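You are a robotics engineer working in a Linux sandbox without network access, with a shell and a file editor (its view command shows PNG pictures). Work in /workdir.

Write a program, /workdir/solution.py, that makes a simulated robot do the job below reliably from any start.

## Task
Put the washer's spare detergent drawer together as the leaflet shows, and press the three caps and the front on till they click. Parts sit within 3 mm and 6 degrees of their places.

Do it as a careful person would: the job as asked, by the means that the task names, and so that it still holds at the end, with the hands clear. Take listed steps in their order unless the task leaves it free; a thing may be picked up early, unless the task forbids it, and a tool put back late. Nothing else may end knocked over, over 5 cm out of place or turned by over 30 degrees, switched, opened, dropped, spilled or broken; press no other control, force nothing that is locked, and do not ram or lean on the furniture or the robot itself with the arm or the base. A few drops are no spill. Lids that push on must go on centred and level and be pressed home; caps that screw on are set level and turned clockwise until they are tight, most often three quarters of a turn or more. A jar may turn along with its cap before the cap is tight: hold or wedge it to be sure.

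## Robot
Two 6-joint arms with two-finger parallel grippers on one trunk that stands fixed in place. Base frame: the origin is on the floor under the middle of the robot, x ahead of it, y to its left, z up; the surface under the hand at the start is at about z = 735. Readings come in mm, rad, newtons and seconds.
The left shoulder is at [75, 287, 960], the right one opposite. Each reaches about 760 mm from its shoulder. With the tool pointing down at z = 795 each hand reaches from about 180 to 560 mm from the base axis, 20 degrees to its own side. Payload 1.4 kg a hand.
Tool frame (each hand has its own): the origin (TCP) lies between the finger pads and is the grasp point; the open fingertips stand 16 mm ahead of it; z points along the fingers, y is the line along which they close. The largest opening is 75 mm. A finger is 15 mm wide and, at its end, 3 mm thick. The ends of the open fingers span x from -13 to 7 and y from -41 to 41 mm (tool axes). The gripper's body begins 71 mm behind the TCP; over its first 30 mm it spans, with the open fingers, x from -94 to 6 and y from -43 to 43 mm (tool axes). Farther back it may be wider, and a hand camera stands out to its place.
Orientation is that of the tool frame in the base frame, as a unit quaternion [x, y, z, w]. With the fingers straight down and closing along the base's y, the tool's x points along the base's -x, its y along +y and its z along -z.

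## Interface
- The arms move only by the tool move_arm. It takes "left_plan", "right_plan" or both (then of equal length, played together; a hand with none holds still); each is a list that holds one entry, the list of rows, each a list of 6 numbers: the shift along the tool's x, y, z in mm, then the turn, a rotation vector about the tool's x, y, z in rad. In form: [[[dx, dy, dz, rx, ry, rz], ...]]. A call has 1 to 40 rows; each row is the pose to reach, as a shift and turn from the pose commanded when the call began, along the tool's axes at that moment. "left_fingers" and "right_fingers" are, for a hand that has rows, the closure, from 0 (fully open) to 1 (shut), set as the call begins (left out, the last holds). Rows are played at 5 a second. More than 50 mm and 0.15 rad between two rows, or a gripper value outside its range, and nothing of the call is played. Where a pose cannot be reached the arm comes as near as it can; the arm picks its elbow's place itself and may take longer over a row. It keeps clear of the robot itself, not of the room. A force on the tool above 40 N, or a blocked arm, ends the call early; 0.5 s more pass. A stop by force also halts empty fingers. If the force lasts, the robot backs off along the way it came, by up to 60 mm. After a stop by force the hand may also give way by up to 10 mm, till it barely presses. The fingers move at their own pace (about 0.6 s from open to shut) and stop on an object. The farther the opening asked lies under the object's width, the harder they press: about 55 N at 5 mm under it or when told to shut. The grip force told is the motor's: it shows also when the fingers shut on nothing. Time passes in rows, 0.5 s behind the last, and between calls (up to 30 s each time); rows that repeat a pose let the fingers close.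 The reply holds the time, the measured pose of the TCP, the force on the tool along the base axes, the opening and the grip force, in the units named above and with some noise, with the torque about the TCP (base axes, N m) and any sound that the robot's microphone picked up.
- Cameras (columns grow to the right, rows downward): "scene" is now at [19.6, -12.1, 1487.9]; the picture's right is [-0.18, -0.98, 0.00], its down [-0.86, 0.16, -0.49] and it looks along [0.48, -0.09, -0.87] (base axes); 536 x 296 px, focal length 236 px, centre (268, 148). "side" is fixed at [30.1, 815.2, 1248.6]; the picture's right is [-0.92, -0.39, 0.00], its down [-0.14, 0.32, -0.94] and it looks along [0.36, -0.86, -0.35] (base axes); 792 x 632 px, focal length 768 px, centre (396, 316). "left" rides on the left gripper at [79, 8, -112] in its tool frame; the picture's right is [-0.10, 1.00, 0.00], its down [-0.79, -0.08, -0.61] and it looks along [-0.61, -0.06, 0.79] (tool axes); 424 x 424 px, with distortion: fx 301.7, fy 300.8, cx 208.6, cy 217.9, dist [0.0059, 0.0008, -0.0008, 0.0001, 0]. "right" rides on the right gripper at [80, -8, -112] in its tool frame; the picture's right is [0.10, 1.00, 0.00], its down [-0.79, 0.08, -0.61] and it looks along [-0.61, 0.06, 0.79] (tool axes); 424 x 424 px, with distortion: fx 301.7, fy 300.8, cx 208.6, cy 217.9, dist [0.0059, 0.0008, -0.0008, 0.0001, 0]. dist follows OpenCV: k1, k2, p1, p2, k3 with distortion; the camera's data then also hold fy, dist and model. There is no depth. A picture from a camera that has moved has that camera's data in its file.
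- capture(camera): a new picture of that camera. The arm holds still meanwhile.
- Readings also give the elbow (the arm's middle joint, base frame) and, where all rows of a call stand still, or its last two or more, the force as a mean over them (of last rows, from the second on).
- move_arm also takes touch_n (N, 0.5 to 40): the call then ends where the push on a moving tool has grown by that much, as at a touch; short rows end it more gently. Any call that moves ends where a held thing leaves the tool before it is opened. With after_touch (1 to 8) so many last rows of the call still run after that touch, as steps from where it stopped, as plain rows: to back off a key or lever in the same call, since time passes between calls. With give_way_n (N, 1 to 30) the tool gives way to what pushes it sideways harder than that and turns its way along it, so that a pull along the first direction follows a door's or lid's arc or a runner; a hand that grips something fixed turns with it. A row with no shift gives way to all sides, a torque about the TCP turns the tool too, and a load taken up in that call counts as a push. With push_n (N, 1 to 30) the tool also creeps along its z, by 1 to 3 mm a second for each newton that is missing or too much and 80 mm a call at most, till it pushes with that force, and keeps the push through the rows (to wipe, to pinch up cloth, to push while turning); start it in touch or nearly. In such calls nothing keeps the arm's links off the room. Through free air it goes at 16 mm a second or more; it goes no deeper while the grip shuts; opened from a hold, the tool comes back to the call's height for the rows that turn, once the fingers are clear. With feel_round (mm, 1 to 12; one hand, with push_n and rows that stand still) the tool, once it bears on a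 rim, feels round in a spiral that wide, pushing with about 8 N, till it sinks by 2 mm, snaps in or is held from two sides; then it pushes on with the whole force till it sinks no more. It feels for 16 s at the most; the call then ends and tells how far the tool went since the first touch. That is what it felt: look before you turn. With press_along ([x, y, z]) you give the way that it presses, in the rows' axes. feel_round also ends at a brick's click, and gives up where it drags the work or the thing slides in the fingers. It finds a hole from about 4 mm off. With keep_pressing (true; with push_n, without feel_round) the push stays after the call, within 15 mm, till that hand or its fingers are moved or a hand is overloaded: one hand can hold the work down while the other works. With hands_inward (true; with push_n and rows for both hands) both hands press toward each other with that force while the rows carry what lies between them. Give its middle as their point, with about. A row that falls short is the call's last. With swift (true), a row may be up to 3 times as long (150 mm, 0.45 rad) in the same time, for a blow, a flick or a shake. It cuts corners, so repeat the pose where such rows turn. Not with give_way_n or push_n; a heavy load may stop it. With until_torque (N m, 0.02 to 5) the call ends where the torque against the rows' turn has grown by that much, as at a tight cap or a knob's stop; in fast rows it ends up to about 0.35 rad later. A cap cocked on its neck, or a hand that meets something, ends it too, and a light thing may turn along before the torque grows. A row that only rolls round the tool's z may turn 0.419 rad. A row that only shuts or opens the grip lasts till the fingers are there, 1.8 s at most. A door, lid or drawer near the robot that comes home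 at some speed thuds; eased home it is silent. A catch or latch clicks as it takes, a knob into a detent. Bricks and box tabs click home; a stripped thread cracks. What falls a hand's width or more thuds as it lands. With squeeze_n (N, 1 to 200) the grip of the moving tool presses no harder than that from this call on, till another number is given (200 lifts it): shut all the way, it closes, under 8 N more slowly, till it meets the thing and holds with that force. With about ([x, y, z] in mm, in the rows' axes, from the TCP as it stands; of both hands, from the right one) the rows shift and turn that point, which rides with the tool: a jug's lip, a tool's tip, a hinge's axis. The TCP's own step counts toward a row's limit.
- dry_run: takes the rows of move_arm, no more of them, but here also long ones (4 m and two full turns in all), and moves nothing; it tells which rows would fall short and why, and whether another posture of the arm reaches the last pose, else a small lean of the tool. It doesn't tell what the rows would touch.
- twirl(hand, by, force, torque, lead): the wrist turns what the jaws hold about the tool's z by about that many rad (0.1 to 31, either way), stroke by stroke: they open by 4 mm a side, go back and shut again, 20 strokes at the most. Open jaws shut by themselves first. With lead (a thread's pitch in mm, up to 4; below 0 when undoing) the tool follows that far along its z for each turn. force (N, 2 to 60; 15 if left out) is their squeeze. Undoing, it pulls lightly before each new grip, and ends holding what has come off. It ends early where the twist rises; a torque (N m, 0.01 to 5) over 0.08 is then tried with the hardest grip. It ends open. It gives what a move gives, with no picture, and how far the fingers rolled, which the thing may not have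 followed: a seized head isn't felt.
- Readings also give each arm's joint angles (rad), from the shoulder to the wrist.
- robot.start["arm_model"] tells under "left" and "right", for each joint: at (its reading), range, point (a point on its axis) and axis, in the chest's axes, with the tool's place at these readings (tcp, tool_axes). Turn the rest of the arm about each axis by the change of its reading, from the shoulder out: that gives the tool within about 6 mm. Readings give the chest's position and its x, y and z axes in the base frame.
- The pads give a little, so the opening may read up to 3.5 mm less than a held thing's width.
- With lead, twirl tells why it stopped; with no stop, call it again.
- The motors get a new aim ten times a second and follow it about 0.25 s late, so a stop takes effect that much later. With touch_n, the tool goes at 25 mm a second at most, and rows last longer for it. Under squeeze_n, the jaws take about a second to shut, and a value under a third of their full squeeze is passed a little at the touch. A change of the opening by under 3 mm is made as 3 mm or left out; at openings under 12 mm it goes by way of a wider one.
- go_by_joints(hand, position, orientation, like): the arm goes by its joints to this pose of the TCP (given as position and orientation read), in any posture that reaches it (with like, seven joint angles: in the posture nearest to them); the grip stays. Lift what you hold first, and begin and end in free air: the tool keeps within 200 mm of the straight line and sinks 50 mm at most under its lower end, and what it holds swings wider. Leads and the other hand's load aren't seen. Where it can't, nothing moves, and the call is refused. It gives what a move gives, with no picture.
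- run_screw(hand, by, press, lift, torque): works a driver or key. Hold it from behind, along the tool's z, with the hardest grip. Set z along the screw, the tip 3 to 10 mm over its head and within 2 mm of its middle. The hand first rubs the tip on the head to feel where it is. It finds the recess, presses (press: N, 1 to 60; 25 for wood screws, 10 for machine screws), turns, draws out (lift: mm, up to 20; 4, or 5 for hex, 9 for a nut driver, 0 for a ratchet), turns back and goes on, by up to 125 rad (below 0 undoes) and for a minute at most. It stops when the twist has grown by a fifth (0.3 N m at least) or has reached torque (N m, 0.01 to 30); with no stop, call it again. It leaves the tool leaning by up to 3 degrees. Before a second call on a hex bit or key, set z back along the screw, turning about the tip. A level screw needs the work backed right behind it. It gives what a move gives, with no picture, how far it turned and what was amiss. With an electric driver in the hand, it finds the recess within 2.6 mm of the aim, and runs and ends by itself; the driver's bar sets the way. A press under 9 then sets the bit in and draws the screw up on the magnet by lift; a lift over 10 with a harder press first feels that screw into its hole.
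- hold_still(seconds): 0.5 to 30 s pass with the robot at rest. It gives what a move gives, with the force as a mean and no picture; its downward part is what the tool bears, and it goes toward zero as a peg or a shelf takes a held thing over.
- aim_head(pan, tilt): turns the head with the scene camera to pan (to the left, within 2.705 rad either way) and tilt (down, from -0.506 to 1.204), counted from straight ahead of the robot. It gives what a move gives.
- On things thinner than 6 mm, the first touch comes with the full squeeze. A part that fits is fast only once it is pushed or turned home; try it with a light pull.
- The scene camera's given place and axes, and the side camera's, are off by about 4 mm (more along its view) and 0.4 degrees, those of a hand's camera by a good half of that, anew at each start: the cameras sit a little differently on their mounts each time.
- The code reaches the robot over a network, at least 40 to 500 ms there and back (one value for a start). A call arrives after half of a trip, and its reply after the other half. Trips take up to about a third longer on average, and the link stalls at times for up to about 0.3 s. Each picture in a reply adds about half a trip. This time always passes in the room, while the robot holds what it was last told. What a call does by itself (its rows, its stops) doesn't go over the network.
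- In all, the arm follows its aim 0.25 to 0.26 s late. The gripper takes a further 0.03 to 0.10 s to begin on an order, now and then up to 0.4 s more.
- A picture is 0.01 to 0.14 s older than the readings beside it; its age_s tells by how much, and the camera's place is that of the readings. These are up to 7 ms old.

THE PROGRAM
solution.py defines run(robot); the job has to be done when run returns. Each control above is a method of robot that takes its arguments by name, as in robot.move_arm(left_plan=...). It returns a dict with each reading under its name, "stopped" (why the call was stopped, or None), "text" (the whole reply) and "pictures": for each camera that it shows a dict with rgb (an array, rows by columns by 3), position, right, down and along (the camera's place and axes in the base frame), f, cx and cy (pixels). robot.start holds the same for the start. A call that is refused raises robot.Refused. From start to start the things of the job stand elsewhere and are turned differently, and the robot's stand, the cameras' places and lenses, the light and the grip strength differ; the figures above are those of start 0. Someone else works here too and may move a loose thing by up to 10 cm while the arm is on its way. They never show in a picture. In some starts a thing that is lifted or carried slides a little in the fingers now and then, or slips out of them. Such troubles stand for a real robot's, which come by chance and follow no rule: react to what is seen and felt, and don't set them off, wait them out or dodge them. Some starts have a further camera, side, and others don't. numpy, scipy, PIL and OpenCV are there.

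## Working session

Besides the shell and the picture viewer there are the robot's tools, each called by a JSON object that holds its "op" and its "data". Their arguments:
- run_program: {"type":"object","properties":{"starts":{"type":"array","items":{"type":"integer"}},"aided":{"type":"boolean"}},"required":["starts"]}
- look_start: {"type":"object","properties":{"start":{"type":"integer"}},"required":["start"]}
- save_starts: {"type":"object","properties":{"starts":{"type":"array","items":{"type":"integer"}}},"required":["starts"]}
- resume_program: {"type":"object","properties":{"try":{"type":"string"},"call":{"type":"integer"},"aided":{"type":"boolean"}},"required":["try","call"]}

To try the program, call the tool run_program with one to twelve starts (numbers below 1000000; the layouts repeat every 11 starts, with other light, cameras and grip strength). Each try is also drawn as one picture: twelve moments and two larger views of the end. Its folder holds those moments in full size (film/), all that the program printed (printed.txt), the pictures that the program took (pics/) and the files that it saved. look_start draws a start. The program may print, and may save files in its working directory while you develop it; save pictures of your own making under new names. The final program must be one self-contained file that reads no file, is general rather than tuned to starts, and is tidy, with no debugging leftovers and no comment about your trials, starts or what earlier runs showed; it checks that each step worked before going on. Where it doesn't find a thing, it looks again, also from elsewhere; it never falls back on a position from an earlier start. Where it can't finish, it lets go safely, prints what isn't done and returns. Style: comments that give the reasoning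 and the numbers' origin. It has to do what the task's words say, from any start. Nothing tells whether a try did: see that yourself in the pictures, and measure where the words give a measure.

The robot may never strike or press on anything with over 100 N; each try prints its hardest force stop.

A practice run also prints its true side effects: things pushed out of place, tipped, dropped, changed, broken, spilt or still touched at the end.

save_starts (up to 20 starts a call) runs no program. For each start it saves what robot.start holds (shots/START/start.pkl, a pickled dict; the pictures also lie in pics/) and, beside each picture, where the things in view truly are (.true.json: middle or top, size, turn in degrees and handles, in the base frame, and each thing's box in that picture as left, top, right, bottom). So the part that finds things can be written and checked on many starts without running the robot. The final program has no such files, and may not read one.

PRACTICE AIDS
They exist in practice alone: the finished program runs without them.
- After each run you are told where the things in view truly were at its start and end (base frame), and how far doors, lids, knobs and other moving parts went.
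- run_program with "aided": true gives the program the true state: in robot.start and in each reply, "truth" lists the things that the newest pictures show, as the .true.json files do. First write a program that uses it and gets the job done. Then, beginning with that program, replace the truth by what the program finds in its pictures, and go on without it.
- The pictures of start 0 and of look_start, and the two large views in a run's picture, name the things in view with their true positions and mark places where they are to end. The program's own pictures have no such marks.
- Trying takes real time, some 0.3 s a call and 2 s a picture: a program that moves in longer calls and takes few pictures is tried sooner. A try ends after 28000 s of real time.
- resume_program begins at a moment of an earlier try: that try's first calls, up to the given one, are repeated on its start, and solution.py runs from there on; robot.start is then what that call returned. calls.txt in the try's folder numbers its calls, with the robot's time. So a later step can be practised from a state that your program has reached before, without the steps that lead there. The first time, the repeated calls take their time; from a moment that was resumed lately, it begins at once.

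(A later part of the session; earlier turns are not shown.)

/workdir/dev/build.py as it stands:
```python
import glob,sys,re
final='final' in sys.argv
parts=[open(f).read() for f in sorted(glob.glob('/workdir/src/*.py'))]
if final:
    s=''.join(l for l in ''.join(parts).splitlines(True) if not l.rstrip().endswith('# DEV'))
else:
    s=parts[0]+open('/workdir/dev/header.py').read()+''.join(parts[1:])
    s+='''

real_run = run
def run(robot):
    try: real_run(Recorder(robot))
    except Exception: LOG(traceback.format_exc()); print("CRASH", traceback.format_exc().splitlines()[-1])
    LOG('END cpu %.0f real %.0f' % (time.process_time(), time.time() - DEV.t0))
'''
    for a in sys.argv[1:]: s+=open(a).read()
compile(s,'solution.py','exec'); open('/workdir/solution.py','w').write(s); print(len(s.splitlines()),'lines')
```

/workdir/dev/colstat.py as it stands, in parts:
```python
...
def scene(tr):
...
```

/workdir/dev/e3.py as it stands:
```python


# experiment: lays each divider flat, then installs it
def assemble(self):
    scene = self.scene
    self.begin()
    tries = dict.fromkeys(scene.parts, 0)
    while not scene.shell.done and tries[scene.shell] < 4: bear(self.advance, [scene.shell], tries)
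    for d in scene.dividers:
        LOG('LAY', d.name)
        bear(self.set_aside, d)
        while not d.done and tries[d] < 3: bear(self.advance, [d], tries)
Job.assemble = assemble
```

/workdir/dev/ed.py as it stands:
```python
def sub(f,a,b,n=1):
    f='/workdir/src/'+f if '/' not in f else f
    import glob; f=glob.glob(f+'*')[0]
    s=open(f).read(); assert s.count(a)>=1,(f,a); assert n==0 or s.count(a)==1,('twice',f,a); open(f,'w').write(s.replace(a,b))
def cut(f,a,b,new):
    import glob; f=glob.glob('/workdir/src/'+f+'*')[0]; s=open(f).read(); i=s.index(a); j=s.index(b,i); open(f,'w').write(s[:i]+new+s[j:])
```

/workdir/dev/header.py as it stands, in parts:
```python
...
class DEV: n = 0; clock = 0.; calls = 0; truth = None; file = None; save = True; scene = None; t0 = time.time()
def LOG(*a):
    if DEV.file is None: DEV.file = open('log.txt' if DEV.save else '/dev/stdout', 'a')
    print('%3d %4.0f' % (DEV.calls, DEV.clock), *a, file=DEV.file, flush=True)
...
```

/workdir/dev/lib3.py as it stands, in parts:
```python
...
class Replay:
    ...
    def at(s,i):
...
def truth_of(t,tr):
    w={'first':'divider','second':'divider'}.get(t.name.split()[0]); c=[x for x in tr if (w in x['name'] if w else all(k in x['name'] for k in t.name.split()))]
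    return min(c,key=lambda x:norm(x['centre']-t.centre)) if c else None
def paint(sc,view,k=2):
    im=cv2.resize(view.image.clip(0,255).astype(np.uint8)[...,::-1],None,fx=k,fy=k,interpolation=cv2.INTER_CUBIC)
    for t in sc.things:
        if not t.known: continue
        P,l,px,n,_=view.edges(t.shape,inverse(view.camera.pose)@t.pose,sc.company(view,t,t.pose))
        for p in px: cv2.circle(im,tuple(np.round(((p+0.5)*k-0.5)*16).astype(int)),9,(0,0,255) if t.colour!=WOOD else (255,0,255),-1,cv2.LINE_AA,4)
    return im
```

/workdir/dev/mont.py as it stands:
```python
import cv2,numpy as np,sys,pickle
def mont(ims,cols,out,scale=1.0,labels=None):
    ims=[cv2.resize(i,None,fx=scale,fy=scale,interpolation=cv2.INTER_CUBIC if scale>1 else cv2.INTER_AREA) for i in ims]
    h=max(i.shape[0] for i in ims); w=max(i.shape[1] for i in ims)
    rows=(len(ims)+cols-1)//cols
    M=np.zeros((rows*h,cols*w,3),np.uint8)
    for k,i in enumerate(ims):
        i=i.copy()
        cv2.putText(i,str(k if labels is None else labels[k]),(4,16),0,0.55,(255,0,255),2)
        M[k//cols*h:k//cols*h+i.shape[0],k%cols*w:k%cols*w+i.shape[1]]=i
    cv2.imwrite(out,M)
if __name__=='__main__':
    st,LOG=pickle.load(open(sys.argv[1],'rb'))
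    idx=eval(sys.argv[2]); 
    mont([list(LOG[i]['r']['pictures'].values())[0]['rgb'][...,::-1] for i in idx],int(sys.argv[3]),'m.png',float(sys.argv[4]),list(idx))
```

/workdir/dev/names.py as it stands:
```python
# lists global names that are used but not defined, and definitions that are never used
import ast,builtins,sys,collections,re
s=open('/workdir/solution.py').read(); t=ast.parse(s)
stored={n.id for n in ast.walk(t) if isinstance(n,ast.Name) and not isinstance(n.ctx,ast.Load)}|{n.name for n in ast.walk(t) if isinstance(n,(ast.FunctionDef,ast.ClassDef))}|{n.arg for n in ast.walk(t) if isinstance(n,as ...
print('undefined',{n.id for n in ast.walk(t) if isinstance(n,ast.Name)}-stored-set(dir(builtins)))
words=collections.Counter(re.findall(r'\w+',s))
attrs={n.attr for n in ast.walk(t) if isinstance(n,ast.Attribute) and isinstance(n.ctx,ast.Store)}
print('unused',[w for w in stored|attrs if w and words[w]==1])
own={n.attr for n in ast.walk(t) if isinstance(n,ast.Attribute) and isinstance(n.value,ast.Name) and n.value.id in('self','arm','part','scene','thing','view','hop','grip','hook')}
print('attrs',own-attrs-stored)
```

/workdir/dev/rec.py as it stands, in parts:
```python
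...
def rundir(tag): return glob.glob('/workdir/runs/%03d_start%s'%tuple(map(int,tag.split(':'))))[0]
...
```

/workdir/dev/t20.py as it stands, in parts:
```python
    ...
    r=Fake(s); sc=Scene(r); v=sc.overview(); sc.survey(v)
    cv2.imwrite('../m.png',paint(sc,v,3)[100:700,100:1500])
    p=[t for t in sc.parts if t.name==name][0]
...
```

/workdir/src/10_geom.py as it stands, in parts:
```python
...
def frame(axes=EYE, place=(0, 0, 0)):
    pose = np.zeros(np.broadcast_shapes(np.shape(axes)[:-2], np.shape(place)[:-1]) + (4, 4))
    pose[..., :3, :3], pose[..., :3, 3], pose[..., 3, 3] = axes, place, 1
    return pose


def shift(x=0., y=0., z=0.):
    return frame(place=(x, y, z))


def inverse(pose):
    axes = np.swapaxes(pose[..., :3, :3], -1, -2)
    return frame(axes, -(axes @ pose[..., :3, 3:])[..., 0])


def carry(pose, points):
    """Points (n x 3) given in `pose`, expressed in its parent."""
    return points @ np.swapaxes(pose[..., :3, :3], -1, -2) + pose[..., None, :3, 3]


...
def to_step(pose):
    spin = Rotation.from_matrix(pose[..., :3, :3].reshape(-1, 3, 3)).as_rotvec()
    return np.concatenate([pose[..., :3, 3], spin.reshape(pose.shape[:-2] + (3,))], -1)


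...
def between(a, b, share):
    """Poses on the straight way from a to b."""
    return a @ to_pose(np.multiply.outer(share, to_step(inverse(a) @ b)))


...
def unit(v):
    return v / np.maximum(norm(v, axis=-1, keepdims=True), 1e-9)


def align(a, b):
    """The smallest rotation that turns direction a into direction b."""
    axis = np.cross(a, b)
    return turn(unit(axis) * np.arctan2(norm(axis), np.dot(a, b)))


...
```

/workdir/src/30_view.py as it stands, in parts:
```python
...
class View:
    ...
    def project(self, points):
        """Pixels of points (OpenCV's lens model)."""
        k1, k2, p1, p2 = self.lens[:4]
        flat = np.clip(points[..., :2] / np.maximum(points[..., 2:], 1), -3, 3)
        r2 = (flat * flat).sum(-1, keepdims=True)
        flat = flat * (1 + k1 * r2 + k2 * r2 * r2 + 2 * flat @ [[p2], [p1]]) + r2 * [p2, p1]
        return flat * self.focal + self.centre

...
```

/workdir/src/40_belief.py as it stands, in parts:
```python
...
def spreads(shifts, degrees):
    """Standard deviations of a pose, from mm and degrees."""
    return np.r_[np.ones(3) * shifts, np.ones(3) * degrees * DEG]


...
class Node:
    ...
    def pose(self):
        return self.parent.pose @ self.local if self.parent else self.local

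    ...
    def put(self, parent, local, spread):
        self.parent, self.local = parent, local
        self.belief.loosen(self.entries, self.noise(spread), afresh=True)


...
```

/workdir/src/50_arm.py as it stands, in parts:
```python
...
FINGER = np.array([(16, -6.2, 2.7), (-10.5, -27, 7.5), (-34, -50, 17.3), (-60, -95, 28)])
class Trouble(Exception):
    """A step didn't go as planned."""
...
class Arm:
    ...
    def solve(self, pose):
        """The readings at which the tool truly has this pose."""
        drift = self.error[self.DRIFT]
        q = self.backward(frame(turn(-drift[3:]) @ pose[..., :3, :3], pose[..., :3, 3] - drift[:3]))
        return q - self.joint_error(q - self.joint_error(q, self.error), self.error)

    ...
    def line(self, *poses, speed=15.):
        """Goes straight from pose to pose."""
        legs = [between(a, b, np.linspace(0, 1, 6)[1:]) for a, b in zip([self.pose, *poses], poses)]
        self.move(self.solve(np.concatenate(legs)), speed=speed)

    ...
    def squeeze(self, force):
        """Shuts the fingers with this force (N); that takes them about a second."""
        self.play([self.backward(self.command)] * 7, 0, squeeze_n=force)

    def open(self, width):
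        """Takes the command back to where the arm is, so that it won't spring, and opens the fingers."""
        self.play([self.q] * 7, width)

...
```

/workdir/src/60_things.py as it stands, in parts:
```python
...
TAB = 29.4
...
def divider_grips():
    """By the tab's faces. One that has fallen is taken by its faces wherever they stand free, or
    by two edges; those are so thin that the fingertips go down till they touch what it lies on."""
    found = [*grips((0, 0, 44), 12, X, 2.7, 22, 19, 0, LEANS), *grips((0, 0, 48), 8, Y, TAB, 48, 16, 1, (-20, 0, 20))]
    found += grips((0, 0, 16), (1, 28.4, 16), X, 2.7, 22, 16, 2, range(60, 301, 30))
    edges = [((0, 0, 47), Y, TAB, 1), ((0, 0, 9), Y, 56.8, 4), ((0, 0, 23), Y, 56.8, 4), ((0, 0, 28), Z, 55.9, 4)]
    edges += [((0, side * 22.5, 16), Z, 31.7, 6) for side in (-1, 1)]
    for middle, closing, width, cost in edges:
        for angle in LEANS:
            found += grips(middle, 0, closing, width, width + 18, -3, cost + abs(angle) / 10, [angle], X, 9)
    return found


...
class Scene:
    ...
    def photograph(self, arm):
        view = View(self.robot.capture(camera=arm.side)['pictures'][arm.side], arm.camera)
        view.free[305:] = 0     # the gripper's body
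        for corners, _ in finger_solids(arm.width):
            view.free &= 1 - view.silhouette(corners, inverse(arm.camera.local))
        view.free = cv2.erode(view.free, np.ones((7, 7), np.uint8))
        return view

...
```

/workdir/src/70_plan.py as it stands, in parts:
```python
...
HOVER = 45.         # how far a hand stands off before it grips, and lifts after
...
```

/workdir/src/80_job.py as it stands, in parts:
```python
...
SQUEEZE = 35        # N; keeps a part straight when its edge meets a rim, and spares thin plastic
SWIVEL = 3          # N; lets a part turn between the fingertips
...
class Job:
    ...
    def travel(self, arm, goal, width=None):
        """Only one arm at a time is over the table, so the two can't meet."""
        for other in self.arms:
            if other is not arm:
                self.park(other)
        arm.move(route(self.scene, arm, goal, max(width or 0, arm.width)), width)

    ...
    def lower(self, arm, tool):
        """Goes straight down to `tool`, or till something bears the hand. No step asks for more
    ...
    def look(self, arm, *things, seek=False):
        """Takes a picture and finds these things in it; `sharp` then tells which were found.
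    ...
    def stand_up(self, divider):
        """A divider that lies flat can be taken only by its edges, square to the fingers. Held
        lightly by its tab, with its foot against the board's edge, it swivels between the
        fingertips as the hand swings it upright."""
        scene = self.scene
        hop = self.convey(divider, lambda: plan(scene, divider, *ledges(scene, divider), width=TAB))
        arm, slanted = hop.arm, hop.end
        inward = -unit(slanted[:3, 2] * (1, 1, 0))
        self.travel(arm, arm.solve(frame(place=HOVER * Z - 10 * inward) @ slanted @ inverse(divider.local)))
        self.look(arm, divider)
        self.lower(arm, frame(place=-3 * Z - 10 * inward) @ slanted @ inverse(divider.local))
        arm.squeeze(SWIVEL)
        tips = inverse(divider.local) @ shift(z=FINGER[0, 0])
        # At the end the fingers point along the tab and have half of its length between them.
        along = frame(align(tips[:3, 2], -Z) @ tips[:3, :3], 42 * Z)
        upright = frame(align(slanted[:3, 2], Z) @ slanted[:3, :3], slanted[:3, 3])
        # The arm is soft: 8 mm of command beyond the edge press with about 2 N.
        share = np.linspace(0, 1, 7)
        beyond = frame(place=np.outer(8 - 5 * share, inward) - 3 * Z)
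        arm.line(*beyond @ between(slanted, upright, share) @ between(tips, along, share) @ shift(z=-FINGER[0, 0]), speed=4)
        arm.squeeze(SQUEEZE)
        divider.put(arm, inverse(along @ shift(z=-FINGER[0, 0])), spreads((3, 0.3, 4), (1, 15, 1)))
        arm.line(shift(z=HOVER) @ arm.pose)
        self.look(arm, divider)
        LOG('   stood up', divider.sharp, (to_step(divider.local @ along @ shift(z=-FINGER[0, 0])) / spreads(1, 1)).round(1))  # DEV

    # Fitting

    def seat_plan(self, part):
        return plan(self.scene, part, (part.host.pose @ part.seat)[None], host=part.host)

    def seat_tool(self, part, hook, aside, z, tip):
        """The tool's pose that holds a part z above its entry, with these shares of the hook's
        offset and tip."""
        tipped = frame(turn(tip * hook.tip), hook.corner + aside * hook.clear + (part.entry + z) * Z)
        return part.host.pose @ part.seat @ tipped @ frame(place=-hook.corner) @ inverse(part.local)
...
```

```bash
cd /workdir && for s in 22 23 24 25 27 28 29; do echo "== $s"; grep -E "LAY|hop|gripped|stood|TROUBLE|BLOCKED|went|rests|CRASH" runs/016_start$s/log.txt | grep -E -B1 -A1 "stood" | cut -c1-150 | head -24; done; cat dev/mv.py
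```

```text
== 22
 70  191    gripped 29.0 29.4 [ 1.8 -1.   3.9  0.2 -0.1  0.1]
 87  233    stood up True [  6.    0.1  12.8  -0.1 -33.4   0.3]
 99  268    went [ 1.5  1.  -1.1  0.4 -0.9 -0.3]
--
134  361    gripped 29.1 29.4 [ 1.5  1.7  2.9 -0.1  0.1 -0.3]
149  399    stood up True [  8.7   0.3   9.7  -0.1 -28.1   1. ]
149  399 BLOCKED the second divider can't be gripped
--
171  464    gripped 29.1 29.4 [-0.2 -0.6  1.5  0.1 -0.4  0.1]
187  504    stood up True [  8.5   0.3   8.6  -0.  -30.5   1. ]
187  504 BLOCKED the second divider can't be gripped
--
209  569    gripped 29.0 29.4 [ 0.8 -0.5  0.9  0.2 -0.1  0.2]
225  610    stood up True [  7.1   0.2  10.4   0.5 -27.4   1.2]
225  610 BLOCKED the second divider can't be gripped
== 23
 66  184    gripped 29.4 29.4 [-0.   3.   1.4 -0.7  0.1  0.2]
 82  231    stood up False [0. 0. 0. 0. 0. 0.]
 93  267    went [ 3.2 -2.  31.4 -0.6 -0.8 -0.1]
--
149  438    gripped 29.2 29.4 [-0.6  2.5  1.6 -0.2 -0.1 -0.3]
166  484    stood up True [-8.1 -0.   5.   0.  19.6  0.3]
181  529    went [-0.1  1.9 -0.5  0.4  0.1 -0.1]
--
219  630    gripped 29.2 29.4 [ 1.5 -0.6  3.7  0.3  0.2 -0.1]
235  672    stood up True [  8.5  -0.1  12.5   0.3 -29.5  -0.3]
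235  672 BLOCKED the second divider can't be gripped
--
259  740    gripped 29.2 29.4 [ 1.2 -0.6  2.5  0.4 -0.   0.1]
275  787    stood up True [-7.9 -0.1  8.4  1.  22.2 -0.3]
285  819    went [-0.2  0.4  1.5 -0.1 -0.1 -0.1]
== 24
 68  178    gripped 29.0 29.4 [ 0.8  1.3  0.5 -0.2 -0.1 -0.1]
 82  211    stood up True [  7.6  -0.2  11.3  -0.1 -28.4  -0.9]
 95  246    went [ 4.3 -3.3 27.3 -0.4 -1.6  0.2]
--
133  341    gripped 29.0 29.4 [-1.3 -0.5  1.2 -0.1 -0.2  0.2]
150  382    stood up True [ 10.9  -0.1  11.4  -0.3 -32.8  -0.4]
150  382 BLOCKED the second divider can't be gripped
--
175  452    gripped 29.2 29.4 [ 0.8 -2.8  3.7  0.8  0.2  0.1]
191  495    stood up True [-6.9 -0.1  6.9  0.7  1.8 -0.1]
199  521    went [ 0.8 -2.2 34.3 -0.9  0.  -0. ]
== 25
 68  192    gripped 29.0 29.4 [ 3.8 -0.4  3.4  0.3  0.1  0.4]
 86  238    stood up True [ 5.1 -0.   8.7 -0.  -9.4  0.1]
 86  238 BLOCKED the first divider can't be gripped
--
111  304    gripped 29.0 29.4 [ 5.   1.2  1.5 -0.6  0.5  0.7]
129  350    stood up True [  5.8  -0.1   9.4   0.4 -17.7  -0.3]
129  350 BLOCKED the first divider can't be gripped
--
189  501    gripped 29.0 29.4 [ 0.9 -1.3  3.5  0.3  0.2  0.1]
206  542    stood up False [-0.  0.  0.  0.  0.  0.]
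217  572    went [-2.2  2.6  3.9  0.2  0.6  0.2]
== 27
 69  184    gripped 28.8 29.4 [ 1.4  1.7 -0.1 -0.2  0.1 -0.4]
 85  221    stood up True [  7.9  -0.2  12.4  -0.1 -38.   -0.6]
 85  221 BLOCKED the first divider can't be gripped
--
109  290    gripped 29.1 29.4 [-1.   0.3  4.  -0.  -0.1 -0.1]
125  334    stood up True [-6.7 -0.1  6.4  0.4 10.9  0.1]
132  358    went [-0.1  2.2 31.1 -0.   0.1  0. ]
--
172  457    gripped 29.1 29.4 [ 0.5 -0.5  1.7 -0.1  0.2  0. ]
188  498    stood up True [  7.3  -0.    9.2  -0.3 -26.9  -0.4]
188  498 BLOCKED the second divider can't be gripped
--
213  567    gripped 28.8 29.4 [-0.9  0.1  2.6 -0.1 -0.1  0.2]
229  609    stood up True [  7.5  -0.1   7.7  -0.1 -27.2  -0.6]
229  609 BLOCKED the second divider can't be gripped
--
251  670    gripped 29.1 29.4 [-1.7  0.7  2.3 -0.3 -0.1  0.1]
266  709    stood up True [  7.8  -0.1   9.3  -0.1 -30.4  -0.7]
281  752    went [-0.2 -2.1 -1.9 -0.3 -0.3 -0.2]
== 28
 67  192    gripped 28.9 29.4 [ 1.  -0.8  0.7  0.1 -0.2  0.1]
 83  231    stood up False [0. 0. 0. 0. 0. 0.]
 97  280    went [-79.3 -31.  -12.3  -8.7  19.5  -0.6]
--
135  386    gripped 28.9 29.4 [-1.3  0.8  3.6 -0.  -0.4 -0. ]
152  428    stood up True [  8.    0.1  11.1  -0.6 -31.9  -0. ]
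152  428 BLOCKED the first divider can't be gripped
--
177  508    gripped 28.9 29.4 [-1.7 -0.2  4.3  0.2 -0.1 -0.3]
195  558    stood up True [ 6.5  0.   6.9 -0.7 -8.8  1. ]
203  579 TROUBLE the left arm halted: stopped in row 6 (left hand): the held thing left the tool; the commanded pose is now the measured one
== 29
 69  189    gripped 29.0 29.4 [ 0.  -1.4  2.   0.3 -0.1  0.3]
 86  228    stood up True [  8.2  -0.1  11.2  -0.4 -31.6  -0.7]
 86  228 BLOCKED the first divider can't be gripped
--
111  315    gripped 28.9 29.4 [ 0.5 -2.1  2.6  0.3  0.   0.2]
129  359    stood up False [0. 0. 0. 0. 0. 0.]
142  392 TROUBLE the first divider or its seat is not to be seen
import sys,glob,cv2,os
sys.path.insert(0,'/workdir/dev')
from mont import mont
d=sys.argv[1] if '/' in sys.argv[1] else glob.glob('/workdir/runs/%03d_start%s'%tuple(map(int,sys.argv[1].split(':'))))[0]
have={int(os.path.basename(f)[1:-4]):f for f in glob.glob(d+'/v*.jpg')}
idx=[]
for a in sys.argv[2].split(','):
    if '-' in a: lo,hi=map(int,a.split('-')); idx+=[i for i in sorted(have) if lo<=i<=hi]
    else: idx.append(min(have,key=lambda i:abs(i-int(a))))
cols=int(sys.argv[3]) if len(sys.argv)>3 else 3; sc=float(sys.argv[4]) if len(sys.argv)>4 else 0.6
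mont([cv2.imread(have[i]) for i in idx],cols,'/workdir/m.png',sc,idx)
```

```bash
cd /workdir && python3 dev/mv.py 16:22 136-149 3 0.6; python3 dev/rec.py 16:22 134-149 | cut -c1-230; sed -n '/^134/,/^149/p' runs/016_start22/log.txt | cut -c1-160
```

```text
134 move l t360.6 rows 7 [479.8, -15.1, 762.2] F[-1.5, 0.7, 0.4] w29.1 g33 
135 move l t363.5 rows 10 [478.8, -13.3, 802.2] F[-0.3, 0.4, 0.3] w29.1 g32 
136 capt l 
137 move l t369.2 rows 20 [392.1, 381.6, 819.4] F[-1.3, 0.2, 0.1] w29.0 g33 
138 capt l 
139 move l t372.5 rows 9 [392.2, 384.2, 810.2] F[0.3, 0.0, -0.9] w29.0 g33 
140 move l t374.9 rows 8 [393.1, 384.7, 802.2] F[-0.9, -0.1, -0.8] w29.0 g33 
141 move l t377.5 rows 8 [394.1, 384.6, 794.5] F[-1.1, 0.7, 0.4] w29.0 g33 
142 move l t380.1 rows 8 [390.6, 384.9, 785.3] F[0.6, -0.4, 0.9] w29.0 g33 
143 move l t382.7 rows 9 [393.2, 384.9, 777.2] F[1.0, -0.2, -0.7] w29.0 g33 
144 move l t385.2 rows 8 [391.7, 384.6, 771.1] F[-0.7, 0.2, 0.6] w29.0 g33 
145 move l t387.5 rows 7 [391.7, 384.6, 771.2] F[-1.4, -0.5, -0.9] w29.5 g6 
146 move l t393.5 rows 26 [401.0, 342.6, 799.2] F[0.0, 1.5, 3.7] w29.6 g6 
147 move l t395.8 rows 7 [401.0, 342.7, 799.2] F[0.0, 1.9, 3.3] w29.1 g30 
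148 move l t398.6 rows 10 [399.7, 343.9, 842.0] F[1.2, 0.2, 0.2] w29.1 g30 
149 capt l 
134  361    gripped 29.1 29.4 [ 1.5  1.7  2.9 -0.1  0.1 -0.3]
136  364       follow second divider 0.62 jump 2.1 1.5
138  369       follow second divider 0.82 jump 2.0 1.2
139  372    lower 47.0 [-3.3 -0.9 37.8]
140  375    lower 37.8 [-2.  -0.2 30. ]
141  378    lower 30.0 [-0.9 -0.2 22. ]
142  380    lower 22.0 [-4.4 -0.3 12.9]
143  383    lower 12.9 [-1.6 -0.2  4.9]
144  385    lower 4.9 [-3.9 -0.3 -1. ]
149  399       follow second divider 0.34 jump 3.4 28.2
```

View /workdir/m.png

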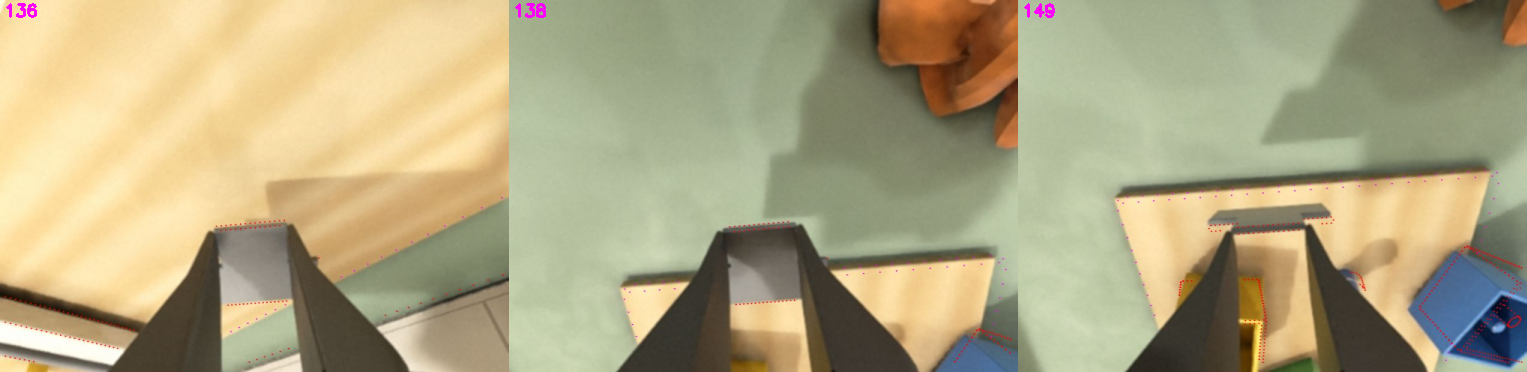

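```bash
cd /workdir/dev && export OMP_NUM_THREADS=1 && cat > t31.py <<'EOF'
from lib3 import *
import re
ims=[]
for s in (22,23,24,25,27,28,29):
    rp=Replay('16:%d'%s)
    for l in open(rundir(rp.tag)+'/log.txt'):
        if 'stood up' not in l: continue
        i=int(l.split()[0]); arm,(d,)=rp.at(i); sc=rp.scene; x=truth_of(d,rp.truth)
        up=np.degrees(np.arccos(d.pose[2,2]))
        print(s,i,'nominal tilt %.0f'%up,'true',x and (x['tilt'],x['size']),'centre err tool',x and (np.array(x['centre'])-d.centre)@arm.pose[:3,:3],l.split('up')[1].strip())
        v=sc.photograph(arm); im=paint(sc,v,3); c=(v.project(carry(inverse(arm.camera.local),np.array([[0,0,30.]])))[0]*3).astype(int)
        ims.append(im[max(c[1]-130,0):c[1]+130,c[0]-170:c[0]+170].copy()); cv2.putText(ims[-1],'%d:%d'%(s,i),(2,20),0,0.6,(255,0,255),2)
mont(ims,6,'../m.png',0.8)
EOF
python3 t31.py
```

```text
22 87 nominal tilt 6 true (29, [3.0, 57.0, 56.0]) centre err tool [-5.86 -3.68  5.49] True [  6.    0.1  12.8  -0.1 -33.4   0.3]
22 149 nominal tilt 3 true (18, [3.0, 57.0, 56.0]) centre err tool [-10.34  -2.75   4.96] True [  8.7   0.3   9.7  -0.1 -28.1   1. ]
22 187 nominal tilt 3 true (21, [3.0, 57.0, 56.0]) centre err tool [-6.88 -3.73  4.69] True [  8.5   0.3   8.6  -0.  -30.5   1. ]
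22 225 nominal tilt 4 true (24, [3.0, 57.0, 56.0]) centre err tool [-8.46 -2.    5.22] True [  7.1   0.2  10.4   0.5 -27.4   1.2]
23 82 nominal tilt 4 true (25, [3.0, 57.0, 56.0]) centre err tool [ 4.16 -6.23 10.39] False [0. 0. 0. 0. 0. 0.]
23 166 nominal tilt 2 true (18, [3.0, 57.0, 56.0]) centre err tool [4.73 2.33 7.02] True [-8.1 -0.   5.   0.  19.6  0.3]
23 235 nominal tilt 4 true (26, [3.0, 57.0, 56.0]) centre err tool [-3.11  4.54  7.63] True [  8.5  -0.1  12.5   0.3 -29.5  -0.3]
23 275 nominal tilt 2 true (20, [3.0, 57.0, 56.0]) centre err tool [-0.02 -5.58  9.04] True [-7.9 -0.1  8.4  1.  22.2 -0.3]
24 82 nominal tilt 4 true (25, [3.0, 57.0, 56.0]) centre err tool [-6.    2.    5.39] True [  7.6  -0.2  11.3  -0.1 -28.4  -0.9]
24 150 nominal tilt 4 true (20, [3.0, 57.0, 56.0]) centre err tool [-2.44  2.62  6.26] True [ 10.9  -0.1  11.4  -0.3 -32.8  -0.4]
24 191 nominal tilt 0 true (2, [3.0, 57.0, 56.0]) centre err tool [-6.41 -4.23 11.28] True [-6.9 -0.1  6.9  0.7  1.8 -0.1]
25 86 nominal tilt 3 true (6, [3.0, 57.0, 56.0]) centre err tool [-1.94 -1.92  5.71] True [ 5.1 -0.   8.7 -0.  -9.4  0.1]
25 129 nominal tilt 3 true (15, [3.0, 57.0, 56.0]) centre err tool [-0.7  -1.95  6.94] True [  5.8  -0.1   9.4   0.4 -17.7  -0.3]
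25 206 nominal tilt 3 true (20, [3.0, 57.0, 56.0]) centre err tool [-3.07  2.21  6.05] False [-0.  0.  0.  0.  0.  0.]
27 85 nominal tilt 5 true (32, [3.0, 57.0, 56.0]) centre err tool [-6.8  -1.22  6.16] True [  7.9  -0.2  12.4  -0.1 -38.   -0.6]
27 125 nominal tilt 1 true (11, [3.0, 57.0, 56.0]) centre err tool [-6.02  1.66  9.42] True [-6.7 -0.1  6.4  0.4 10.9  0.1]
27 188 nominal tilt 4 true (23, [3.0, 57.0, 56.0]) centre err tool [-1.46 -2.32  7.64] True [  7.3  -0.    9.2  -0.3 -26.9  -0.4]
27 229 nominal tilt 4 true (23, [3.0, 57.0, 56.0]) centre err tool [-1.38 -2.33  5.37] True [  7.5  -0.1   7.7  -0.1 -27.2  -0.6]
27 266 nominal tilt 4 true (26, [3.0, 57.0, 56.0]) centre err tool [-1.38 -1.6   7.23] True [  7.8  -0.1   9.3  -0.1 -30.4  -0.7]
28 83 nominal tilt 3 true (19, [3.0, 57.0, 56.0]) centre err tool [ 0.99 -2.39  7.33] False [0. 0. 0. 0. 0. 0.]
28 152 nominal tilt 4 true (28, [3.0, 57.0, 56.0]) centre err tool [ 1.26 -2.34  4.24] True [  8.    0.1  11.1  -0.6 -31.9  -0. ]
28 195 nominal tilt 2 true (7, [3.0, 57.0, 56.0]) centre err tool [-1.79 -3.31  0.42] True [ 6.5  0.   6.9 -0.7 -8.8  1. ]
29 86 nominal tilt 4 true (27, [3.0, 57.0, 56.0]) centre err tool [-5.51  4.22  6.64] True [  8.2  -0.1  11.2  -0.4 -31.6  -0.7]
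29 129 nominal tilt 5 true (26, [3.0, 57.0, 56.0]) centre err tool [-4.42 -0.22  5.08] False [0. 0. 0. 0. 0. 0.]
```

View /workdir/m.png

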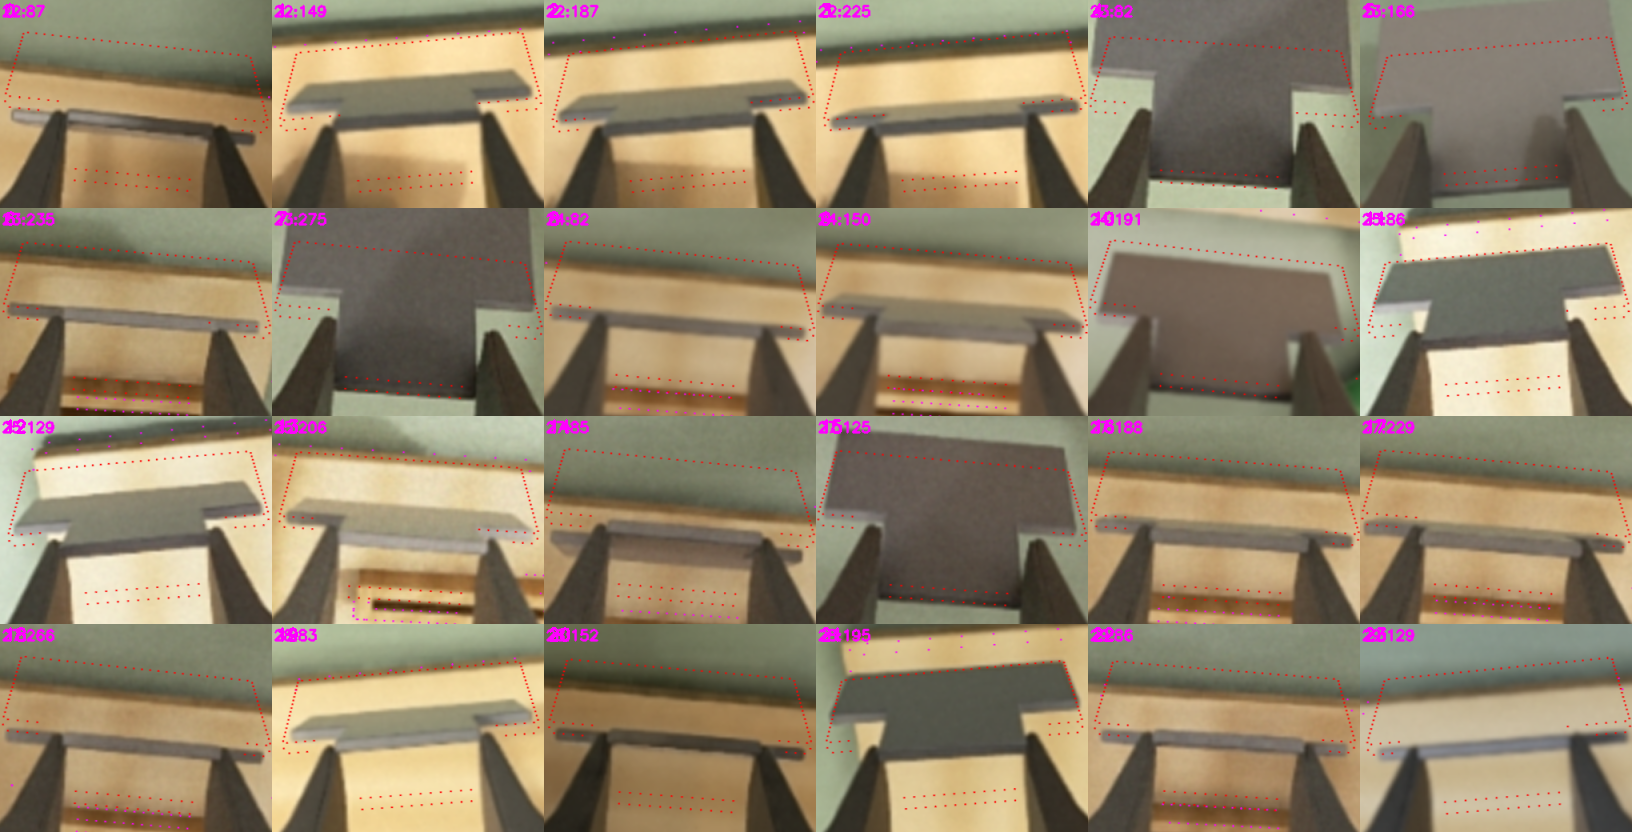

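```bash
cd /workdir && grep -n -E "keep still" runs/016_start29/log.txt | head -3; awk '$1>=143 && $1<=215' runs/016_start29/log.txt | grep -v -E "lower|settle|approach" | cut -c1-130 | head -70
```

```text
196:184  535 TROUBLE the first divider doesn't keep still
267:244  753 TROUBLE the second divider doesn't keep still
307:271  843 TROUBLE the second divider doesn't keep still
144  394       follow first divider 0.04 jump 4.3 3.5
147  403       follow shell 0.68 jump 25.8 0.1
147  403       follow green insert 0.87 jump 8.1 0.1
147  403       follow yellow insert 0.86 jump 16.5 0.1
147  403       follow blue insert 0.91 jump 0.2 0.1
147  403       follow front 0.78 jump 7.5 0.0
147  403       follow green cap 0.72 jump 28.9 0.5
147  403       follow yellow cap 0.74 jump 39.2 0.1
147  403       follow blue cap 0.72 jump 38.7 0.1
149  412       follow first divider 0.05 jump 3.6 1.9
151  415       follow first divider 0.04 jump 3.7 1.6
154  423    set down [-18.9   0.1  -3.6   0.    0.8  -0.1]
158  430       hunt first divider 0.24 True
158  430       rummage first divider [0.12 0.12 0.13 0.12 0.1  0.12 0.12 0.1  0.1  0.1  0.1  0.05 0.05 0.09 0.09]
160  442       hunt first divider 0.22 True
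160  442       rummage first divider [0.2  0.2  0.2  0.17 0.19 0.15 0.15 0.13 0.13 0.09 0.09 0.07 0.07 0.1  0.04]
162  455       hunt first divider 0.28 True
162  455       rummage first divider [0.35 0.33 0.12 0.13 0.11 0.31 0.31 0.04 0.04 0.03 0.03 0.01 0.01 0.31 0.12]
162  455       follow first divider 0.32 jump 5.6 0.8
162  455 PART first divider
162  455   hop first divider left 12.6 29.4 47.4 lean 16 last True [433. 211. 736.]
164  468       follow first divider 0.29 jump 1.8 1.0
166  471       hunt first divider 0.26 True
166  471       rummage first divider [0.27 0.05 0.24 0.23 0.23 0.07 0.07 0.07 0.07 0.07 0.07 0.03 0.03 0.05 0.07]
168  482       hunt first divider 0.3 True
168  482       rummage first divider [0.41 0.41 0.41 0.4  0.41 0.4  0.4  0.05 0.05 0.01 0.04 0.01 0.04 0.4  0.4 ]
168  482       follow first divider 0.34 jump 3.7 0.6
168  482   hop first divider left 15.1 29.4 47.4 lean 16 last True [433. 211. 736.]
170  493       follow first divider 0.29 jump 1.7 0.8
172  497       hunt first divider 0.23 True
172  497       rummage first divider [0.27 0.15 0.14 0.14 0.32 0.09 0.09 0.09 0.09 0.09 0.09 0.26 0.26 0.3  0.14]
172  497       follow first divider 0.28 jump 1.5 2.4
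172  497   hop first divider left 19.8 29.4 47.4 lean 17 last True [433. 211. 736.]
174  506       follow first divider 0.28 jump 1.7 2.6
176  510       hunt first divider 0.25 True
176  510       rummage first divider [0.37 0.37 0.37 0.37 0.37 0.37 0.37 0.1  0.1  0.1  0.1  0.05 0.05 0.37 0.36]
176  510       follow first divider 0.29 jump 0.7 1.8
176  510   hop first divider left 21.3 29.4 47.4 lean 16 last True [433. 211. 736.]
178  520       follow first divider 0.27 jump 2.8 2.0
180  523       hunt first divider 0.25 True
180  523       rummage first divider [0.36 0.35 0.36 0.3  0.18 0.21 0.21 0.1  0.1  0.09 0.09 0.09 0.09 0.2  0.29]
180  523       follow first divider 0.28 jump 2.1 3.4
180  523   hop first divider left 23.9 29.4 47.4 lean 3 last True [428. 310. 736.]
182  532       follow first divider 0.29 jump 1.3 3.8
184  535       hunt first divider 0.26 True
184  535       rummage first divider [0.39 0.39 0.38 0.39 0.39 0.39 0.39 0.09 0.09 0.09 0.09 0.07 0.07 0.39 0.38]
184  535       follow first divider 0.30 jump 0.1 0.1
184  535 TROUBLE the first divider doesn't keep still
184  535 LAY second divider
187  552       follow second divider 0.12 jump 13.5 1.0
187  552       hunt second divider 0.2 False
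187  552       rummage second divider [0.09 0.1  0.11 0.1  0.1  0.08 0.08 0.09 0.09 0.09 0.09 0.03 0.03 0.04]
189  561       follow second divider 0.15 jump 15.4 0.6
189  561       hunt second divider 0.2 False
189  561       rummage second divider [0.16 0.17 0.15 0.11 0.12 0.16 0.16 0.1  0.11 0.1  0.1  0.06 0.06 0.03]
191  572       follow second divider 0.15 jump 14.9 0.7
191  572       hunt second divider 0.2 False
191  572       rummage second divider [0.13 0.15 0.16 0.28 0.28 0.12 0.12 0.1  0.11 0.1  0.09 0.11 0.1  0.03]
193  584       follow second divider 0.06 jump 6.9 1.0
193  584       hunt second divider 0.2 False
193  584       rummage second divider [0.37 0.37 0.35 0.36 0.35 0.35 0.35 0.13 0.13 0.15 0.15 0.16 0.16 0.03]
193  584       follow second divider 0.87 jump 0.1 0.2
193  584   hop second divider left 21.9 29.4 47.4 lean 54 last True [300. 432. 736.]
196  607       follow second divider 0.50 jump 6.2 1.2
198  610       follow second divider 0.58 jump 4.2 1.5
202  621    gripped 28.9 29.4 [10.2 -0.5  4.   0.1  0.3 -0.6]
204  623       follow second divider 0.58 jump 0.7 1.2
206  632       follow second divider 0.32 jump 1.3 0.4
208  635       follow second divider 0.53 jump 0.4 0.3
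210  640    set down [-1.7 -0.3 -0.8  0.1  0.4  0.2]
```

```bash
cd /workdir && python3 dev/mv.py 16:29 129,142,164,170,187,189,191,193 4 0.5
```

```text
(no output)
```

View /workdir/m.png

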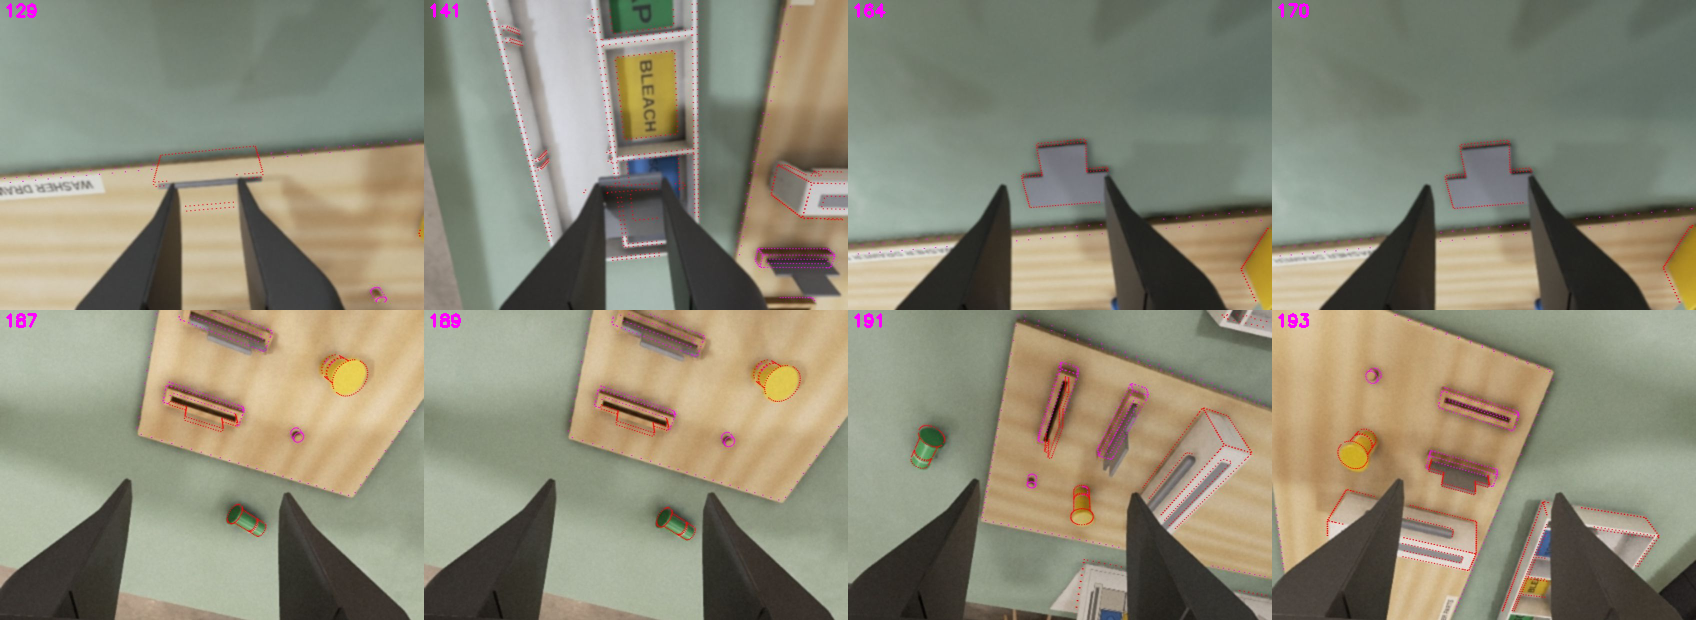

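```bash
cd /workdir/dev && export OMP_NUM_THREADS=1 && cat > p2.py <<'EOF'
from ed import *
cut('80','''        arm, slanted = hop.arm, hop.end
''','''    # Fitting
''','''        arm, ledge = hop.arm, inverse(scene.board.pose) @ hop.end
        inward = -unit(hop.end[:3, 2] * (1, 1, 0))
        self.travel(arm, arm.solve(frame(place=HOVER * Z - 10 * inward) @ hop.end @ inverse(divider.local)))
        self.look(arm, scene.board, divider)
        slanted = scene.board.pose @ ledge
        self.lower(arm, frame(place=-10 * inward) @ slanted @ inverse(divider.local))
        arm.squeeze(SWIVEL)
        # The pivot is where the fingertips pinch it; at the end the fingers point along the tab.
        pivot = shift(z=FINGER[0, 0] - 1.5)
        across = inverse(divider.local) @ pivot
        along = frame(align(across[:3, 2], -Z) @ across[:3, :3], across[2, 3] * Z)
        upright = frame(align(slanted[:3, 2], Z) @ slanted[:3, :3], slanted[:3, 3])
        # The arm is soft, so the command leads by what the hand has lagged; 2 cm push with 4 N.
        lead = 5.
        for share in 0, 0.25, 0.5, 0.75, 1, 1:
            tool = between(slanted, upright, share) @ between(across, along, share) @ inverse(pivot)
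            arm.line(frame(place=lead * inward) @ tool, speed=4)
            lead = np.clip(lead + (tool - arm.pose)[:3, 3] @ inward, 0, 20)
            LOG('   swing', share, round(lead, 1), round((arm.pose - tool)[:3, 3] @ inward, 1), round((arm.pose - tool)[2, 3], 1))  # DEV
        arm.squeeze(SQUEEZE)
        divider.put(arm, pivot @ inverse(along), spreads((3, 0.3, 4), (1, 12, 1)))
        arm.line(shift(z=HOVER) @ arm.pose)
        if not self.look(arm, divider):
            raise Trouble(f'the {divider.name} hasn\\'t come upright')
        LOG('   stood up', (to_step(divider.local @ along @ inverse(pivot)) / spreads(1, 1)).round(1), along[2, 3].round())  # DEV

''')
sub('60',"edges = [((0, 0, 47), Y, TAB, 1)","edges = [((0, 0, 44), Y, TAB, 1)")
EOF
python3 p2.py && cd .. && python3 dev/build.py dev/e3.py && python3 dev/names.py && python3 dev/smoke.py 30 | tail -5; tail -5 /tmp/smoke/log.txt
```

```text
2319 lines
undefined set()
unused ['P', 'nodes', '__getattr__', 'attempt', 'os']
attrs set()
 73   39       follow yellow cap 0.44 jump 69.6 0.0
 73   39       follow blue cap 0.78 jump 62.4 0.1
 75   40       follow shell -0.01 jump 6.0 3.3
 75   40       hunt shell 0.2 False
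 75   40       rummage shell [0.04 0.05 0.05 0.05 0.05 0.05 0.04 0.02 0.02 0.03 0.01 0.01 0.01 0.  ]
```

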